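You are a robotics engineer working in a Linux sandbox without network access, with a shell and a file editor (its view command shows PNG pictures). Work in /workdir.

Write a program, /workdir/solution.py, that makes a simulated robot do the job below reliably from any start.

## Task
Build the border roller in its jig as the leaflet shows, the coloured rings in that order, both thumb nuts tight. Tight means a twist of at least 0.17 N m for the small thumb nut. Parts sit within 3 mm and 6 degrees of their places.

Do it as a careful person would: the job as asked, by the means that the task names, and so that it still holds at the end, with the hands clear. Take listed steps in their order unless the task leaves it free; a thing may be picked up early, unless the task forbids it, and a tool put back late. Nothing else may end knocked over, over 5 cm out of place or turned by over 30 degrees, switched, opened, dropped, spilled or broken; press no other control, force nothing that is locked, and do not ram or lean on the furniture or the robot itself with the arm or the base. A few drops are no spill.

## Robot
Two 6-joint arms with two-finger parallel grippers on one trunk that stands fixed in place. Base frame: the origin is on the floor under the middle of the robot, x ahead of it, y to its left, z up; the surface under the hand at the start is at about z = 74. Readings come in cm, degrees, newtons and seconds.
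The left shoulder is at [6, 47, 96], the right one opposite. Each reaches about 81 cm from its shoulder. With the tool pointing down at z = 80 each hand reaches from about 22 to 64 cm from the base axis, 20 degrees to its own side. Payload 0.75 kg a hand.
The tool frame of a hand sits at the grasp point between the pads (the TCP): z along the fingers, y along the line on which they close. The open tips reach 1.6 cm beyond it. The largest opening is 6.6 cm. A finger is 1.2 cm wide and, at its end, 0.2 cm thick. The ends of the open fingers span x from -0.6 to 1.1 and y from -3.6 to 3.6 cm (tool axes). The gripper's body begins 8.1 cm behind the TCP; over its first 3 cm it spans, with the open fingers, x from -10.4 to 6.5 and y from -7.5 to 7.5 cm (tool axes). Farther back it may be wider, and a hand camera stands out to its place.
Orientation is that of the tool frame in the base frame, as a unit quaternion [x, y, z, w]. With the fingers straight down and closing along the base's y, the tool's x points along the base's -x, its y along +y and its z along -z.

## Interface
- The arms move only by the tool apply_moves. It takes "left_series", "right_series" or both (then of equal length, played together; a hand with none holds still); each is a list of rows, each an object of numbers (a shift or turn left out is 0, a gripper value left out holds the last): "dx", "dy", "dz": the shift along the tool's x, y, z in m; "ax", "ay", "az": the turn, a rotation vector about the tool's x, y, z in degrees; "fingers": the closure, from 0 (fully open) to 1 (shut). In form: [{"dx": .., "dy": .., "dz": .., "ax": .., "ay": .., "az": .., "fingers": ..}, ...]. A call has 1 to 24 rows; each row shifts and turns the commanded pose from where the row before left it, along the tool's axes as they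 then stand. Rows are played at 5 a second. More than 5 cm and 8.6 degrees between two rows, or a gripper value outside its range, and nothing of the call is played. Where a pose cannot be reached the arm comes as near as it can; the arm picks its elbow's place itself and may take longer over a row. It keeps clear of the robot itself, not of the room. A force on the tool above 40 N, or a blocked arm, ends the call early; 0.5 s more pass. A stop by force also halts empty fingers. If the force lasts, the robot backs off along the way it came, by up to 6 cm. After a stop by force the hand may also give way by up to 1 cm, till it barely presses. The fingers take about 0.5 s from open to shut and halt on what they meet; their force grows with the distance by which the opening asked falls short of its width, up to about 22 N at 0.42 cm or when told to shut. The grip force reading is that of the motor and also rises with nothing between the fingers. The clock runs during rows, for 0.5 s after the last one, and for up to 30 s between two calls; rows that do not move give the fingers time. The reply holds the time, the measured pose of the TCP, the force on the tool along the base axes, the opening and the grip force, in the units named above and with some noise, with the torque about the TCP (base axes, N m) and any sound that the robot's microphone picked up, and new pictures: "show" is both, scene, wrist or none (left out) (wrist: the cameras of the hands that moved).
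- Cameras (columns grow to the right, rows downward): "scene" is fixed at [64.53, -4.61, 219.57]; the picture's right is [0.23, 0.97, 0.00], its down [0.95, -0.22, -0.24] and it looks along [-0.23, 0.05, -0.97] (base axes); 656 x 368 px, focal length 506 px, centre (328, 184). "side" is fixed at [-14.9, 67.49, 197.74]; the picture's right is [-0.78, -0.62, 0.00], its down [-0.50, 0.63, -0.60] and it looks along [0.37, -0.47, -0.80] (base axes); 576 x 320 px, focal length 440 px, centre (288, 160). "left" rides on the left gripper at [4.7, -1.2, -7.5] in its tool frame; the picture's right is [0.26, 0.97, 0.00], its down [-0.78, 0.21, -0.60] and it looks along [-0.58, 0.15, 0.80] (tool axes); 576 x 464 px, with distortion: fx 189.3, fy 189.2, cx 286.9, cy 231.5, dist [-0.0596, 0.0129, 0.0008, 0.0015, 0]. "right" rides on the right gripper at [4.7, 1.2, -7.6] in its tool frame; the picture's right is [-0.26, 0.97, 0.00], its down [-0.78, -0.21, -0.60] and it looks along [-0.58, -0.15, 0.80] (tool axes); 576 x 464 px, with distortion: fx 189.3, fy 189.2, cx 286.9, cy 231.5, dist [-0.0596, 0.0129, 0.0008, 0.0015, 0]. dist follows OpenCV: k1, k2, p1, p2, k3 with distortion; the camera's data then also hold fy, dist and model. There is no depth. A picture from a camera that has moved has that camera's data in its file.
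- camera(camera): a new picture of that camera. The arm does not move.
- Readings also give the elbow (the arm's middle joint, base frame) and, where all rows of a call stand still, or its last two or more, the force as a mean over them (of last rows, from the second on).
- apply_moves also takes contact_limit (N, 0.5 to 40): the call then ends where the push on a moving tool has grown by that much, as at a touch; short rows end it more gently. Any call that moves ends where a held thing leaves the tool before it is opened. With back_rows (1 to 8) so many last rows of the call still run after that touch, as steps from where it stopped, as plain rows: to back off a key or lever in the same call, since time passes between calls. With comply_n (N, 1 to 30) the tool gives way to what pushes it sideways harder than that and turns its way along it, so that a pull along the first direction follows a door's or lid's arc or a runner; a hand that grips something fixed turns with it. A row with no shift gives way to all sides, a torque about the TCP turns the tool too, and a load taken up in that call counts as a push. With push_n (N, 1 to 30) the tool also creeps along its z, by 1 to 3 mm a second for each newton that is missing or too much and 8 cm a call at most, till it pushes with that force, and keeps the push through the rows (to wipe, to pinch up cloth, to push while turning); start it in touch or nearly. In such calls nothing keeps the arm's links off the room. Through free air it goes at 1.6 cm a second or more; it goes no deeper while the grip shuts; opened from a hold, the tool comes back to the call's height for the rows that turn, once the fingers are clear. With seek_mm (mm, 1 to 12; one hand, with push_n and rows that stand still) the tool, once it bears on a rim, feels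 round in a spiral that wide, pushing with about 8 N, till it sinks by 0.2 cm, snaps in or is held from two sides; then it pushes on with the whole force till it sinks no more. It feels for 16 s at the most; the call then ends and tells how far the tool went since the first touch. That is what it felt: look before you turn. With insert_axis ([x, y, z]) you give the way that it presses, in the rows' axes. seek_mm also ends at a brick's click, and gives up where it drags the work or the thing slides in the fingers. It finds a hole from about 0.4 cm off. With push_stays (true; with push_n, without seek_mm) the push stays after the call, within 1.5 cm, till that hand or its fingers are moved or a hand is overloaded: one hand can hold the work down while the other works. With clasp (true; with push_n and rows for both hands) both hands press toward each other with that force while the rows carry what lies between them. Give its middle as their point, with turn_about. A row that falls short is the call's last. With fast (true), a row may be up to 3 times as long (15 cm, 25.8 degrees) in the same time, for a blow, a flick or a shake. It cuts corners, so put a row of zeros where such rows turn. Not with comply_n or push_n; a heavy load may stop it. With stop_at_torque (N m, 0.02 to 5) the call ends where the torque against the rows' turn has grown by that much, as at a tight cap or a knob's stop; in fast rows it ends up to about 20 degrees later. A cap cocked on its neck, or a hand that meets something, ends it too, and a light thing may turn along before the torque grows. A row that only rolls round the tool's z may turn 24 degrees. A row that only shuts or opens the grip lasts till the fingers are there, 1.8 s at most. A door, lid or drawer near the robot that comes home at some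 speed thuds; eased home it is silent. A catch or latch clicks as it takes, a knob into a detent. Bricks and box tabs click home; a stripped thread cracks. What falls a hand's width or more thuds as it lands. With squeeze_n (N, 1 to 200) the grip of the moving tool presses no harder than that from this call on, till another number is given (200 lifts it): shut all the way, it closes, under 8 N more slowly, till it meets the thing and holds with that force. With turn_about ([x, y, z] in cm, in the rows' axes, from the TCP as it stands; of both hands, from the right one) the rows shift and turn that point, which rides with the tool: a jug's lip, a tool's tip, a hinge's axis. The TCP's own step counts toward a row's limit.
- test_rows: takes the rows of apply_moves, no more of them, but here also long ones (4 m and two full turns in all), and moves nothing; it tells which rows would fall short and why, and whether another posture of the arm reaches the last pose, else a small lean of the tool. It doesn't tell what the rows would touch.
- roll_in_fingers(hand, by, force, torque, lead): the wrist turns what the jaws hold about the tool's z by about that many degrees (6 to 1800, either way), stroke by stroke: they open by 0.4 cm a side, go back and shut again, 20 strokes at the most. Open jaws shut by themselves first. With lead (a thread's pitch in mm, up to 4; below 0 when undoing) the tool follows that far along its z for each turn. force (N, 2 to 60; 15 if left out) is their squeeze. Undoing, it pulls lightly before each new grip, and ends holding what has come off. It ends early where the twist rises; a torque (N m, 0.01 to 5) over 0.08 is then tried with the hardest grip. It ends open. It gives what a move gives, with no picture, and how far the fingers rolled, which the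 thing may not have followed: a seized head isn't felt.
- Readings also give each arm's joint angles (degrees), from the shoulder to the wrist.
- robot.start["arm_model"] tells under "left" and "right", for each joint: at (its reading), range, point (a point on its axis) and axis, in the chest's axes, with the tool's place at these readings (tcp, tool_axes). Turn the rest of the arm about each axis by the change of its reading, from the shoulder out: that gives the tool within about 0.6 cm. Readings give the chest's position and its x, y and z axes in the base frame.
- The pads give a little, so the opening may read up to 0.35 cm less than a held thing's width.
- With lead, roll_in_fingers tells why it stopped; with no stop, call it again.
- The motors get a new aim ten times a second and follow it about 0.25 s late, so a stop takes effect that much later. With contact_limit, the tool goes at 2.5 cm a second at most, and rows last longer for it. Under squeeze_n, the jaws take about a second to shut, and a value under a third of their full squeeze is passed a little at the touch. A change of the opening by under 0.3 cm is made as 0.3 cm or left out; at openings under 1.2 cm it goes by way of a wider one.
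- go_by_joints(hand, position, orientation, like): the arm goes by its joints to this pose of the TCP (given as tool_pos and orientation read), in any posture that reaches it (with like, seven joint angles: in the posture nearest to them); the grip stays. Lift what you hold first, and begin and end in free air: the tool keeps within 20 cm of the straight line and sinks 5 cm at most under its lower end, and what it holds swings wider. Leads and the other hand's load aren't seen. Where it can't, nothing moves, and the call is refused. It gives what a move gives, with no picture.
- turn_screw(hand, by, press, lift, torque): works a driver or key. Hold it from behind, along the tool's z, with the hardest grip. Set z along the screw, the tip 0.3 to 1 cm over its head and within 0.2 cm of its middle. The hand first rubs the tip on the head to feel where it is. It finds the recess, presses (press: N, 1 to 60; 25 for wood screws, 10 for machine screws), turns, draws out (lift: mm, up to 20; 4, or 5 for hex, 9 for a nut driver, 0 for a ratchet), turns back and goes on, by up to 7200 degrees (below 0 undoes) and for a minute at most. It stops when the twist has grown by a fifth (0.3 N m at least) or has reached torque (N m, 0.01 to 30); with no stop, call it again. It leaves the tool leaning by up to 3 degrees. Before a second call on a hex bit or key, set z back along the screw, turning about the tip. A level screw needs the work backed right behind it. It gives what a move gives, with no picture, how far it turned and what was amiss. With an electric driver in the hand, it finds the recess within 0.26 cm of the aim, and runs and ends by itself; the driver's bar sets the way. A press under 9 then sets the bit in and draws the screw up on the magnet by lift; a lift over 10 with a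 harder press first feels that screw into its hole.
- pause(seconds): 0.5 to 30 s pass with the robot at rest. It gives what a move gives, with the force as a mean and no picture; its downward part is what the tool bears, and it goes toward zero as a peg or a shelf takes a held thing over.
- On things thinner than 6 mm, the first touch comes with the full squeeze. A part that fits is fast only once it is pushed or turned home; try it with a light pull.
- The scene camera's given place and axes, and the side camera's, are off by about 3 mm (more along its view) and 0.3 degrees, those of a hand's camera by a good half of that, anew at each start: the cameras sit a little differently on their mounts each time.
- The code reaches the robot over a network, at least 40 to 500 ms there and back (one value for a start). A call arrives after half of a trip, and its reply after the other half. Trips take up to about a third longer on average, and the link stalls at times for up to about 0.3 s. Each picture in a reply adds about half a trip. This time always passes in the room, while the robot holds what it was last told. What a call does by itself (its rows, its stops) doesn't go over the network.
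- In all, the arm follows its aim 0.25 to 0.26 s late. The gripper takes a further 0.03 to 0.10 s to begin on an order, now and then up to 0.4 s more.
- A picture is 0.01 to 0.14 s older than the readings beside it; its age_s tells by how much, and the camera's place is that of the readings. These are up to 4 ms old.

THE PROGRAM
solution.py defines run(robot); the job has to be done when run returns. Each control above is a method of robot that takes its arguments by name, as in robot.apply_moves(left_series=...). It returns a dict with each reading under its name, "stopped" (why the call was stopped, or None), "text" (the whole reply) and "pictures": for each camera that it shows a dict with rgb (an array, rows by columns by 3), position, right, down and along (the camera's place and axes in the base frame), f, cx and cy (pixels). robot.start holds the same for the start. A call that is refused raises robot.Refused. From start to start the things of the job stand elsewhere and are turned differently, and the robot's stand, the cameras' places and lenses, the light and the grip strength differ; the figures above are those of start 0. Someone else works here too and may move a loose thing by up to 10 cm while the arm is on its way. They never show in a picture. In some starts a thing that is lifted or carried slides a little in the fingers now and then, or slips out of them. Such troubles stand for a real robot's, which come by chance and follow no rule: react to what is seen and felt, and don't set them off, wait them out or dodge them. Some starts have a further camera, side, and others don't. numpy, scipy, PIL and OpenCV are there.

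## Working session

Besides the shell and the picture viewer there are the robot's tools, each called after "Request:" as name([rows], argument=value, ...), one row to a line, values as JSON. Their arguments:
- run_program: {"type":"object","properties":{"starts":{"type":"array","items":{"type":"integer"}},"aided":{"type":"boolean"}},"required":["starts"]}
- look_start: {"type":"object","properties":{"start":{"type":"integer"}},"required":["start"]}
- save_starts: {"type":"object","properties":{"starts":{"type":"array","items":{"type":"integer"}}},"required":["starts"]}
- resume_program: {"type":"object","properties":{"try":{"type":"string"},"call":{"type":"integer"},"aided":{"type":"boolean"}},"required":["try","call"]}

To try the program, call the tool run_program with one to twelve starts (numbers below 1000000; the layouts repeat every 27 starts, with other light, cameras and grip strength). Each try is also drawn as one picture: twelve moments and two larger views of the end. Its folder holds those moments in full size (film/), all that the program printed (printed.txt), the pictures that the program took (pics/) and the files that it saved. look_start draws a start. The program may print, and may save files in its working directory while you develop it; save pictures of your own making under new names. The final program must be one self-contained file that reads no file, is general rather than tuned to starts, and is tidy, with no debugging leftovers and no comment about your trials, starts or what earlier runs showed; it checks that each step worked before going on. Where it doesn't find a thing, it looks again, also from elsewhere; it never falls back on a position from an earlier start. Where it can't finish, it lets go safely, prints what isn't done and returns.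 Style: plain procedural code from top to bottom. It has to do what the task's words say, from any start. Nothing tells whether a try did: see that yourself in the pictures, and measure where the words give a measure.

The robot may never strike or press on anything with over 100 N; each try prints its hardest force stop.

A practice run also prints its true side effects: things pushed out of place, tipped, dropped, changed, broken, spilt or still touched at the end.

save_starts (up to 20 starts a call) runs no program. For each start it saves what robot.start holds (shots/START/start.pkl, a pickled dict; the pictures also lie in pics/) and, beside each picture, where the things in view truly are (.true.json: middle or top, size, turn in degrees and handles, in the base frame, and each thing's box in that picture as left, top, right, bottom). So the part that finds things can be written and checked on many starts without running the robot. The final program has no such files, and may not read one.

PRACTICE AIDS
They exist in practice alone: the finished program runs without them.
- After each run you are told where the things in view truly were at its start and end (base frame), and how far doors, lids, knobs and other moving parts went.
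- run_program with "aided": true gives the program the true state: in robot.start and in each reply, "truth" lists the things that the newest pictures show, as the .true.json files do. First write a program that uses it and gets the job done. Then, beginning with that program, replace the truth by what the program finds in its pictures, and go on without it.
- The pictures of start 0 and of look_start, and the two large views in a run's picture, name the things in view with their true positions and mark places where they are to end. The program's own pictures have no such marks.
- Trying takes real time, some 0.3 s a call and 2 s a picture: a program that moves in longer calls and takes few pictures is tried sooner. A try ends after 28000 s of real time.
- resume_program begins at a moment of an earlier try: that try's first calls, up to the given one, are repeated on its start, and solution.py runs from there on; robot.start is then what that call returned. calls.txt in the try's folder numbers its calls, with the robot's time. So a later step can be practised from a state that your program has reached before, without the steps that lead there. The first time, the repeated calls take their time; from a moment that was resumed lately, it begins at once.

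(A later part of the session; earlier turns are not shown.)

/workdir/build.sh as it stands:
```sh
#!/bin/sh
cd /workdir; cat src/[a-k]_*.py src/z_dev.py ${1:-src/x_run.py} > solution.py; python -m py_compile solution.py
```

```bash
cd /workdir; cat src/i_stack.py src/j_nuts.py src/k_main.py src/z_dev.py src/x_run.py; cat t14.py; cat dev.py ov.py
```

```text
# ---------------------------------------------------------------- putting parts on the axle

def held_pose(hand):
    return tool_pose(hand) @ S[hand]['grip']


def level_of(hand):
    """The height of the held part's foot in the jig."""
    return apply(inv(S['jig']), held_pose(hand)[:3, 3])[2]


def target(hand, level):
    """The pose of the held part when it is right over its seat at a height in the frame."""
    kind = S[hand]['part']['kind']
    seat = next_seat(kind)
    seat[2, 3] = level
    return like_before(S['frame'] @ seat, S[hand]['chosen'], free_turn(kind))


def steer(hand, poses, pace, show=False):
    """Takes the held part through some poses in one call."""
    tools = [tool_pose(hand)] + [T @ inv(S[hand]['grip']) for T in poses]
    return follow(hand, [q for A, B in zip(tools, tools[1:]) for q in line(hand, A, B, pace)], show=show)


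def align(hand, T, within, degrees, tries):
    """Brings the held part to a pose by the readings."""
    for _ in range(tries):
        miss = between(held_pose(hand), T)
        if abs(miss[5]) > degrees or np.linalg.norm(miss[3:5]) > 1.2 or np.linalg.norm(miss[:3]) > 0.6:
            steer(hand, [T], 0.7)
        elif np.linalg.norm(miss[:2]) > within or abs(miss[2]) > 0.1:
            follow(hand, [trim(hand, miss[:3], 0.8)])
        else:
            break


def dip(hand, depth):
    """Lowers the tool by the shoulder joint alone, which keeps it closest to a straight way."""
    q = S[hand]['q']
    turn = np.degrees(depth / levers(hand, q)[2]) * np.eye(6)[1]
    follow(hand, [q + turn * share for share in (0.35, 0.7, 1.0)])


def peck(hand, edge, aside):
    """Lowers the held part lightly on the edge that it has to pass."""
    easy = edge > catch_levels(S[hand]['part']['kind'])[-1]
    align(hand, nudged(target(hand, edge + 0.25), aside), 0.08 if easy else 0.04, 1.0, 6)
    S[hand]['touching'] = True
    dip(hand, level_of(hand) - edge + 0.45)
    if 0.1 < edge - level_of(hand) < 0.5:
        dip(hand, 0.35)


def hook(hand, edge, aside):
    """Tips the held ring, sets it lightly on the core, draws its low corner against the core's and rights it."""
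    goal = nudged(target(hand, edge), aside)
    low = max((goal[:3, :3] @ rot(EZ, turn) @ EX for turn in range(45, 360, 90)), key=lambda way: way @ S['frame'][:3, 1])

    def tipped(degrees, along, height):
        return nudged(goal, np.r_[along * low + height * EZ, degrees * np.cross(EZ, low)])
    align(hand, tipped(9, 0.4, 0.45), 0.1, 1.5, 4)
    S[hand]['touching'] = True
    steer(hand, [tipped(9, 0.4, -0.3), tipped(9, -0.35, -0.3)], 0.2)
    steer(hand, [tipped(0, -0.35, -0.5), tipped(0, 0, -0.7)], 0.2)


def seek(hand, edge, aside):
    """Lets the robot feel round on the edge that the held part has to pass."""
    arm = S[hand]
    align(hand, nudged(target(hand, edge + 0.4), aside), 0.08, 1.0, 4)
    below = joints_for(hand, shifted(tool_pose(hand), -2 * EZ))
    arm['touching'] = True
    send(hand, [arm['aim']] * 3, push_n=2, seek_mm=3, insert_axis=unit((inv(fk(hand, arm['q'])) @ fk(hand, below))[:3, 3]).tolist())


def pass_edge(hand, edge):
    """Tries in turn, measuring anew each time, till the held part has passed an edge."""
    arm = S[hand]
    kind = arm['part']['kind']
    for attempt in range(12):
        ahead, left, turn = S['chance'].normal(size=3) * min(attempt / 4, 1) * [0.08, 0.04, 0.8]
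        aside = np.r_[rot(EZ, heading_of(tool_pose(hand))) @ [ahead + (0.12 if keyed(kind) else 0.05), left, 0], 0, 0, turn]
        (seek if attempt % 3 == 2 else hook if keyed(kind) else peck)(hand, edge, aside)
        if edge - level_of(hand) > 0.42:
            return
        lift(hand, edge + 0.4 - level_of(hand), 0.3)
        arm['touching'] = False
        see_work(hand, steer(hand, [target(hand, edge + 0.5 if edge == SHOULDER else THREAD_TOP + 0.8)], 0.7, show=True))
    raise Trouble('the %s does not go on' % kind)


def check_seat(hand, part):
    """Lifts the empty hand and looks whether a part has got down to its seat; if not, it stays a loose part."""
    kind, seat = part['kind'], next_seat(part['kind'])
    rise = THREAD_TOP + 1.2 - apply(inv(S['frame']), part['T'][:3, 3])[2]
    part['T'] = like_before(S['frame'] @ seat, part['T'], free_turn(kind))
    view = lift(hand, max(rise, 1.0), show=True)
    see_work(hand, view)
    T, match = find_on_axle(part, view)
    at = inv(S['frame']) @ T
    part['T'] = T
    if match < 0.25:
        lose(part)
        raise Trouble('the %s is not on the frame' % kind)
    if at[2, 3] - seat[2, 3] > 0.35:
        raise Trouble('the %s is not down on its seat' % kind)
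    part.update(state='fitted', seat=seat if keyed(kind) else like_before(seat, at, free_turn(kind)))
    move_frame(S['frame'])


def put_on(hand):
    """Threads the held part on, lets it down as far as the hand can follow and lets go."""
    arm = S[hand]
    part = arm['part']
    kind = part['kind']
    merit, arm['chosen'] = best_turn(hand, part, inv(arm['grip']))
    if merit <= 0:
        raise Trouble('the %s sits badly in the fingers' % kind)
    see_work(hand, travel(hand, target(hand, THREAD_TOP + 1.0) @ inv(arm['grip']), show=True))
    for edge in catch_levels(kind):
        pass_edge(hand, edge)
    depth = level_of(hand) - release_level(kind, inv(arm['grip']))
    if depth > 0.1:
        glide(hand, shifted(tool_pose(hand), -depth * S['frame'][:3, 2]), 0.5)
    let_go(hand)
    check_seat(hand, part)


# ---------------------------------------------------------------- tightening the nuts

NUT_LEAN = 38
NUT_OPENING = 3.4
TIGHT_TWIST = 0.2


def nut_grasp(nut, heading, above):
    """The tool's pose round a nut at a heading, some way above where it holds the nut when that is tight."""
    return shifted(grasp('nut', heading, NUT_LEAN), apply(S['frame'], [*nut['seat'][:2, 3], NUT_TIGHT + above]))


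def stroke_ends(hand, nut):
    """The headings between which a hand can swing round a nut, clockwise from the first to the second."""
    pieces, points, middle, ends = hand_pieces(NUT_OPENING), obstacles(nut), azimuth(hand, nut['T'][:3, 3]), []
    for way in (1, -1):
        turn = 0
        while turn < 60 and rate(hand, nut_grasp(nut, middle + way * (turn + 5), 0.2), 2.5, pieces, points) > 0.2:
            turn += 5
        ends.append(middle + way * turn)
    return ends


def swing(hand, nut, headings, heights, show=False):
    shares = eased(int(abs(headings[1] - headings[0]) / 6) + 1)
    poses = [nut_grasp(nut, np.interp(s, (0, 1), headings), np.interp(s, (0, 1), heights)) for s in shares]
    return follow(hand, [joints_for(hand, T) for T in poses], show=show)


def see_nut(hand, nut, view):
    """Measures the work, and how far a nut is still above the side plate."""
    see_work(hand, view)
    start = S['frame'] @ pose(p=[*nut['seat'][:2, 3], (NUT_TIGHT + NUT_LOOSE) / 2])
    T, match = fit_upright(view, nut, [start], shifts(0, 1, np.arange(-0.5, 0.51, 0.04)))
    if match < 0.25:
        raise Trouble('a nut is not to be seen on its thread')
    nut['seat'][2, 3] = apply(inv(S['frame']), T[:3, 3])[2]
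    return nut['seat'][2, 3] - NUT_TIGHT


def tighten(nut):
    """Turns a nut down stroke by stroke, till it is seen on the plate and the twist has twice been high enough."""
    hand = max(SIDE, key=lambda h: np.subtract(*stroke_ends(h, nut)))
    arm, (first, last) = S[hand], stroke_ends(hand, nut)
    if first - last < 30:
        raise Trouble('no hand can turn a nut')
    use(hand)
    see_nut(hand, nut, travel(hand, nut_grasp(nut, first, 3.2), NUT_OPENING, show=True))
    take_aim(hand)
    glide(hand, nut_grasp(nut, first, 0.3), 0.6)
    twists, firm = [], 0
    for stroke in range(int(3600 / (first - last))):
        settle(hand, nut_grasp(nut, first, 0.25), 0.18, 2)
        arm['touching'] = True
        set_fingers(hand, 0)
        if not holds(hand, 'nut'):
            raise Trouble('the fingers missed a nut')
        swing(hand, nut, (first, last), (0.25, 0.1))
        twists.append(arm['twist'])
        let_go(hand)
        firm = firm + 1 if twists[-1] - nut.setdefault('free twist', twists[0]) > TIGHT_TWIST else 0
        if not firm:
            nut['free twist'] = np.median(twists)
        view = swing(hand, nut, (last, first), (0.1, 0.25), show=firm > 1 or stroke % 6 == 0)
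        if view and see_nut(hand, nut, view) < 0.2 and firm > 1:
            nut['tight'] = True
            lift(hand, 3.5)
            return
    raise Trouble('a nut does not get tight')


# ---------------------------------------------------------------- the job

def free_hands():
    """Empties the hands after a setback: what they hold is set down, and what has slipped out is looked for."""
    for hand in SIDE:
        arm = S[hand]
        part, arm['touching'] = arm['part'], False
        if part and holds(hand, part['kind']):
            put_down(hand, free_spot(hand, part, inv(arm['grip'])))
        elif part or arm['shut']:
            let_go(hand)
            if part and over_seat(part):
                check_seat(hand, part)
            elif part:
                lose(part)


def still_to_do():
    nuts = sum(nut.get('tight', False) for nut in fitted('nut'))
    return ['fit the ' + kind for kind in ORDER[len(fitted()):]] + ['tighten a nut'] * (2 - nuts)


def next_step():
    """Puts right what a setback has left, and then tightens a nut that is on or fits the next part."""
    free_hands()
    if S['astray']:
        find_board_again()
    if S['missed'] is not None:
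        place, S['missed'] = S['missed'], None
        search(place)
    slack = [nut for nut in fitted('nut') if not nut.get('tight')]
    if slack:
        tighten(slack[0])
    else:
        put_on(fetch(ORDER[len(fitted())]))


def clear_hands():
    """Lets go of everything and takes both hands away from the work."""
    for step in [free_hands] + [lambda h=hand: (let_go(h), lift(h, 3), park(h)) for hand in SIDE if abs(tool_pose(hand)[1, 3]) < 45]:
        try:
            step()
        except Trouble as trouble:
            print('While clearing the hands:', trouble)


def run(robot):
    S.clear()
    S.update(robot=robot, parts=[], missed=None, astray=False, chance=np.random.default_rng(0))
    for hand in SIDE:
        S[hand] = {'errors': np.zeros(len(ERROR_SPREAD)), 'learnt': np.zeros((2, 6)), 'part': None, 'touching': False, 'shut': False}
    note(robot.start)
    try:
        survey()
    except Trouble as trouble:
        print('Not done, because %s: %s.' % (trouble, ', '.join(still_to_do())))
        return
    work()


def work():
    setbacks = 0
    while still_to_do() and setbacks < 7:
        try:
            next_step()
            setbacks = 0
        except Trouble as trouble:
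            print('Setback:', trouble)
            setbacks += 1
    clear_hands()
    print('Not done: %s.' % ', '.join(still_to_do()) if still_to_do() else 'The roller is built and both nuts are tight.')


# ---- dev
import pickle, time
DEV = {'n': 0, 'log': [], 'truth': None, 'views': [], 'quiet': False, 't0': time.time()}
np.set_printoptions(linewidth=200, suppress=True, precision=2, legacy='1.25')
_out = []
def say(*a):
    _out.append('%4d %4.0f ' % (DEV['n'], DEV.get('last', {}).get('clock', 0)) + ' '.join('%.2f' % x if isinstance(x, float) else str(x) for x in a))
    with open('dev.txt', 'a') as f: f.write(_out[-1] + '\n')
_print = print
def print(*a): say(*a); _print(DEV['n'], *a)
class Spy:
    def __init__(self, robot): self.r = robot; self.start = robot.start; self.Refused = robot.Refused
    def __getattr__(self, name):
        f = getattr(self.r, name)
        def call(**kw):
            r = f(**kw); DEV['n'] += 1; DEV['last'] = r
            if r.get('truth'): DEV['truth'] = r['truth']
            DEV['log'].append((DEV['n'], name, kw, {k: v for k, v in r.items() if k != 'pictures'}))
            extra = [l for l in r['text'].split('\n') if l and not l.startswith(('left_', 'right_', 'chest', 'left j', 'right j', 'clock', 'truth', 'the left tool went', 'the right tool went'))]
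            if extra and name != 'camera': say('   TEXT', str(extra)[:200])
            return r
        return call
def slim(v): return {k: x for k, x in v.items() if k != 'img'}
def state(): return pickle.loads(pickle.dumps({k: v for k, v in S.items() if k != 'robot'}))
def wrap_fn(name, after, before=None):
    f = globals()[name]
    def g(*a, **k):
        if before: before(*a, **k)
        r = f(*a, **k); after(r, *a, **k); return r
    globals()[name] = g
def checkpoint(tag):
    pickle.dump(state(), open('cp_%d.pkl' % DEV['n'], 'wb')); say('CP', tag, 'real %.0f' % (time.time() - DEV['t0']))
def restore(robot, folder, n):
    S.clear(); S.update(pickle.load(open('/workdir/runs/%s/cp_%d.pkl' % (folder, n), 'rb'))); S['robot'] = Spy(robot); DEV['n'] = n
def dump():
    for v in DEV['views']: v['rgb'] = cv2.imencode('.jpg', v['rgb'], [cv2.IMWRITE_JPEG_QUALITY, 98, cv2.IMWRITE_JPEG_SAMPLING_FACTOR, cv2.IMWRITE_JPEG_SAMPLING_FACTOR_444])[1]
    pickle.dump((state(), DEV['views'], DEV['log']), open('log.pkl', 'wb'))
def rel(hand, goal):
    m = between(goal, held_pose(hand)); h = rot(EZ, -heading_of(tool_pose(hand)))
    return 'f%.2f l%.2f z%.2f t%.1f,%.1f y%.1f' % (*(h @ m[:3]), *(h @ m[3:]))
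def _view(v, hand, reply): v['n'] = DEV['n']; DEV['views'].append(dict(slim(v), S=state()))
wrap_fn('hand_view', _view)
for _m in ('peck', 'hook', 'seek'):
    wrap_fn(_m, lambda r, hand, edge, aside, m=_m: say('  ', m, edge, 'OK' if edge - level_of(hand) > 0.42 else 'no', rel(hand, target(hand, edge)), 'hd %.0f' % (heading_of(tool_pose(hand)) - azimuth(hand, tool_pose(hand)[:3, 3]))))
wrap_fn('see_held', lambda r, hand, *a: say('     held', r, between(DEV['g'], S[hand]['grip'])), lambda hand, *a: DEV.update(g=S[hand]['grip']))
wrap_fn('see_work', lambda r, hand, v: say('     work', r, 'moved', between(DEV['f'], S['frame'])[[0, 1, 2, 5]], 'jig', S['jig'][:3, 3]), lambda *a: DEV.update(f=S['frame']))
wrap_fn('see_again', lambda r, part, v: say('     again', r, between(DEV['p'], part['T'])), lambda part, v: DEV.update(p=part['T']))
wrap_fn('find_on_axle', lambda r, part, v: say('     axle', r[1], (inv(S['frame']) @ r[0] - next_seat(part['kind']))[:3, 3]))
wrap_fn('see_nut', lambda r, *a: say('     nut', r))
wrap_fn('swing', lambda r, hand, nut, hd, *a, **k: hd[0] > hd[1] and say('   stroke', hand, hd[0] - hd[1], 'twist', float(S[hand]['twist']), between(nut_grasp(nut, hd[1], 0.1), tool_pose(hand))[:3]))
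wrap_fn('plan_fitting', lambda r, parts: say(' plan', parts[0]['kind'], r[0], r[2], r[1] and r[1]['T'][:3, 3]))
wrap_fn('plan_moving', lambda r, parts: say(' move', parts[0]['kind'], r[0], r[2], r[1]['T'][:3, 3]))
wrap_fn('take', lambda r, hand, part, G: say(' took', S[hand]['width'], DEV['last'].get(hand + '_gripper_force'), between(inv(G), S[hand]['grip'])))
wrap_fn('list_parts', lambda r, views: say(' list', len(views), r, len(S['parts'])))
wrap_fn('next_step', lambda r: None, lambda: checkpoint(still_to_do()[0]))
_run = run
def run(robot):
    try: dev_run(robot)
    finally: dump(); _print('real %.0f s' % (time.time() - DEV['t0']))
def dev_run(robot):
    _run(Spy(robot))
exec(open('dev.py').read())
# offline planning check on all layouts using the truth
def setup(s):
    tr=truth(s); b=[t for t in tr if 'board' in t['name']][0]['centre']
    S.clear(); S.update(board=pose(p=[b[0],b[1],74.9]),parts=[]); S['frame']=S['board']@FRAME_IN_JIG; S['jig']=S['board']
    for h in SIDE: S[h]={'errors':np.zeros(21),'part':None}
    for t in tr:
        k=[k for k in KINDS if all(w in t['name'] for w in k.split())]
        if not k: continue
        k=k[0]; T=resting(k,t['centre'][:2],t['yaw']+90*(k=='side plate'),t['tilt']>3)
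        if k=='side plate': T[2,3]+=PLATE_REST
        S['parts'].append(dict(kind=k,T=T,state='loose'))
if __name__=='__main__':
 for s in map(int,sys.argv[1:]):
    setup(s); o=[]; t0=time.time()
    for i,k in enumerate(ORDER):
        parts=loose(k)
        if not parts: o.append(k+' none'); continue
        m,part,hand,G=plan_fitting(parts); txt=''
        try:
          if m<0.45:
            m1,part,hand,G=plan_moving(parts); part['T']=free_spot(hand,part,G); txt='%s%.1f>'%(hand[0],m1)
            m,p2,hand,G=plan_fitting([part])
            if p2 is None: raise Trouble('second')
          T=best_turn(hand,part,G)[1]; hd=heading_of(T@G)-azimuth(hand,T[:3,3])
          o.append('%s %s%s%.1f/%.0f'%(k[:3],txt,hand[0].upper(),m,hd))
        except Trouble as t:
          part=parts[0]; o.append('**%s %s %s'%(k,t,part['T'][:3,3])); T=S['frame']@next_seat(k)
        part.update(seat=inv(S['frame'])@T,T=T,state='fitted')
        if k=='nut': o.append('stroke %d'%max(np.subtract(*stroke_ends(h,part)) for h in SIDE))
    print(s,int(time.time()-t0),'s',', '.join(o),flush=True)
import pickle,sys,json,glob,time
for _f in sorted(glob.glob('/workdir/src/[a-k]_*.py')): exec(compile(open(_f).read(),_f,'exec'))
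from scipy.optimize import least_squares
np.set_printoptions(linewidth=200,suppress=True,precision=2,legacy='1.25')
def save(n,im): cv2.imwrite('/workdir/v/'+n+'.png',im[:,:,::-1])
def grid(ims,cols):
    H=max(i.shape[0] for i in ims);W=max(i.shape[1] for i in ims)
    ims=[cv2.copyMakeBorder(i,0,H-i.shape[0],0,W-i.shape[1],0) for i in ims]
    while len(ims)%cols: ims.append(ims[0]*0)
    return np.vstack([np.hstack(ims[r:r+cols]) for r in range(0,len(ims),cols)])
def zoom(view,uvs,size=400,centre=None,half=None,label='',gamma=0.75):
    if not isinstance(uvs,list): uvs=[uvs]
    if centre is None or half is None: al=np.concatenate(uvs)
    if centre is None: centre=(al.min(0)+al.max(0))/2
    if half is None: half=max((al.max(0)-al.min(0)).max()/2+10,20)
    sc=size/2/half
    A=np.array([[sc,0,size/2-sc*centre[0]],[0,sc,size/2-sc*centre[1]]])
    im=cv2.warpAffine(view['rgb'],A,(size,size),flags=cv2.INTER_CUBIC)
    im=(255*(im/255.)**gamma).astype(np.uint8)
    for uv,col in zip(uvs,[(0,255,0),(255,0,255),(0,255,255),(255,255,0),(255,128,0)]*4):
        for u,v in uv@A[:,:2].T+A[:,2]:
            if abs(u)<3000 and abs(v)<3000: cv2.circle(im,(int(round(u)),int(round(v))),1,col,-1)
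    cv2.putText(im,str(label),(3,13),0,0.45,(255,255,0),1)
    return im
def load(run,start='*'):
    f=glob.glob('/workdir/runs/%03d_start%s/log.pkl'%(run,start))[0]
    st,views,log=pickle.load(open(f,'rb')); S.clear(); S.update(st)
    for v in views:
        if v['rgb'].ndim<3: v['rgb']=cv2.imdecode(v['rgb'],1)
        v['img']=cv2.GaussianBlur(v['rgb'].astype(np.float32),(0,0),0.6)
    return views,log,int(f.split('start')[1].split('/')[0])
def truth(s): return json.load(open(f'/workdir/shots/{s%27}/pics/000_scene.true.json'))['things']
exec(open('dev.py').read())
# ov.py run start size half n... : overlay of see_work fit
DEV={}
V,log,s=load(int(sys.argv[1]),sys.argv[2]); size,half=int(sys.argv[3]),int(sys.argv[4])
ims=[]
for n in sys.argv[5:]:
    plain=n.endswith('p'); n=int(n.rstrip('p'))
    v=[v for v in V if v['n']==n][0]; S.clear(); S.update(pickle.loads(pickle.dumps(v['S']))); hand=v['hand']
    see_work(hand,v); arm=S[hand]
    held=[(KINDS[arm['part']['kind']]['shapes'],arm['part']['T'])] if arm['part'] else []
    uvs=[edges_of(v,FRAME,S['frame'],bodies()+held)[1]]+[edges_of(v,s_,T,bodies()+held)[1] for s_,T in held]+[np.concatenate([edges_of(v,KINDS[p['kind']]['shapes'],p['T'],bodies()+held)[1] for p in fitted()]+[np.zeros((0,2))])]
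    ims.append(zoom(v,[] if plain else uvs,size,np.array([287,175.]),half,n))
save('a',grid(ims,min(len(ims),1600//size)))
```

```bash
cd /workdir; ./build.sh; tail -3 solution.py
```

```text
    finally: dump(); _print('real %.0f s' % (time.time() - DEV['t0']))
def dev_run(robot):
    _run(Spy(robot))
```

Request:
run_program(starts=[6])

```text
start 6: the program ran to its end; ended at 3572 s after 1333 calls; force stops 0; side effects: none; picture: runs/024_start6/film.png
truly, at the start (base frame, cm): white bush middle [33.8, 5.0, 75.3], turned -169.0 degrees; square core middle [57.6, 11.3, 79.1], turned -177.0 degrees; black bar ring middle [46.8, 34.2, 75.3], turned -174.0 degrees; red dot ring middle [48.4, -20.5, 75.4], turned -13.0 degrees; yellow diamond ring middle [30.7, 21.4, 75.4], turned 145.0 degrees; green leaf ring middle [35.1, -38.7, 75.7], turned 67.0 degrees; yellow diamond ring middle [57.4, 23.2, 75.4], turned -62.0 degrees; red dot ring middle [44.5, 12.5, 75.4], turned -25.0 degrees; black bar ring middle [34.2, -14.0, 75.3], turned 143.0 degrees; end disc middle [44.2, -34.3, 75.3], turned 133.0 degrees; white bush middle [34.2, -1.9, 75.3], turned -163.0 degrees; blue side plate middle [55.5, -26.5, 76.0], turned -90.0 degrees; small thumb nut middle [59.0, -14.1, 75.6], turned 48.0 degrees; small thumb nut middle [55.9, -19.2, 75.6], turned 88.0 degrees; blue roller frame middle [49.5, -4.6, 81.4], turned -90.0 degrees; roller work board middle [46.0, -1.0, 76.0], turned -90.0 degrees
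truly, at the end (base frame, cm): white bush middle [50.2, 2.4, 85.2], turned -148.0 degrees; square core middle [50.2, 2.4, 80.5], turned -100.0 degrees; black bar ring middle [50.3, 2.4, 77.1], turned 79.0 degrees; red dot ring middle [50.2, 2.4, 82.6], turned 80.0 degrees; yellow diamond ring middle [50.2, 2.5, 81.6], turned 80.0 degrees; green leaf ring middle [50.2, 2.4, 80.3], turned -10.0 degrees; yellow diamond ring middle [50.3, 2.4, 79.0], turned -100.0 degrees; red dot ring middle [50.2, 2.4, 78.0], turned -10.0 degrees; black bar ring middle [50.3, 2.4, 83.5], turned 80.0 degrees; end disc middle [50.3, 2.5, 84.3], turned -100.0 degrees; white bush middle [50.2, 2.4, 75.9], turned -128.0 degrees; blue side plate middle [50.1, 0.0, 86.0], turned -92.0 degrees; small thumb nut middle [50.0, -2.3, 87.0], turned 20.0 degrees; small thumb nut middle [50.2, 2.4, 87.0], turned 8.0 degrees
162 Setback: a pose is beyond the reach of the right arm
663 Setback: a nut does not get tight
792 Setback: a nut does not get tight
919 Setback: a nut does not get tight
1048 Setback: a nut does not get tight
1179 Setback: a nut does not get tight
1309 Setback: a nut does not get tight
1329 Setback: the left arm was stopped: stopped in row 16 (left hand): the held thing left the tool; the commanded pose is now the measured one
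1333 Not done: tighten a nut.
real 8808 s
```

```bash
cd /workdir/runs/024_start6; ls | head -50; wc dev.txt; grep -n "CP\|Setback" dev.txt
```

```text
calls.txt
cp_103.pkl
cp_1048.pkl
cp_1179.pkl
cp_128.pkl
cp_1309.pkl
cp_151.pkl
cp_162.pkl
cp_196.pkl
cp_20.pkl
cp_213.pkl
cp_240.pkl
cp_273.pkl
cp_293.pkl
cp_320.pkl
cp_350.pkl
cp_370.pkl
cp_44.pkl
cp_495.pkl
cp_533.pkl
cp_663.pkl
cp_74.pkl
cp_792.pkl
cp_919.pkl
dev.txt
film
film.png
log.pkl
pics
printed.txt
solution.py
  523  5418 32130 dev.txt
2:  20   55 CP fit the bush real 64
14:  44  115 CP fit the core real 122
26:  74  162 CP fit the black ring real 175
40: 103  219 CP fit the red ring real 257
54: 128  265 CP fit the yellow ring real 336
68: 151  313 CP fit the green ring real 411
76: 162  338 Setback: a pose is beyond the reach of the right arm
77: 162  338 CP fit the green ring real 436
93: 196  407 CP fit the yellow ring real 534
104: 213  444 CP fit the red ring real 595
118: 240  498 CP fit the black ring real 679
136: 273  561 CP fit the end disc real 796
147: 293  602 CP fit the bush real 845
159: 320  645 CP fit the side plate real 897
177: 350  699 CP fit the nut real 983
188: 370  730 CP fit the nut real 1023
233: 495 1119 CP fit the nut real 2063
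250: 533 1186 CP tighten a nut real 2213
293: 663 1584 Setback: a nut does not get tight
294: 663 1584 CP tighten a nut real 3296
337: 792 1971 Setback: a nut does not get tight
338: 792 1971 CP tighten a nut real 4461
381: 919 2356 Setback: a nut does not get tight
382: 919 2356 CP tighten a nut real 5679
425:1048 2742 Setback: a nut does not get tight
426:1048 2742 CP tighten a nut real 6834
469:1179 3132 Setback: a nut does not get tight
470:1179 3132 CP tighten a nut real 7795
513:1309 3520 Setback: a nut does not get tight
514:1309 3520 CP tighten a nut real 8700
522:1329 3563 Setback: the left arm was stopped: stopped in row 16 (left hand): the held thing left the tool; the commanded pose is now the measured one
```

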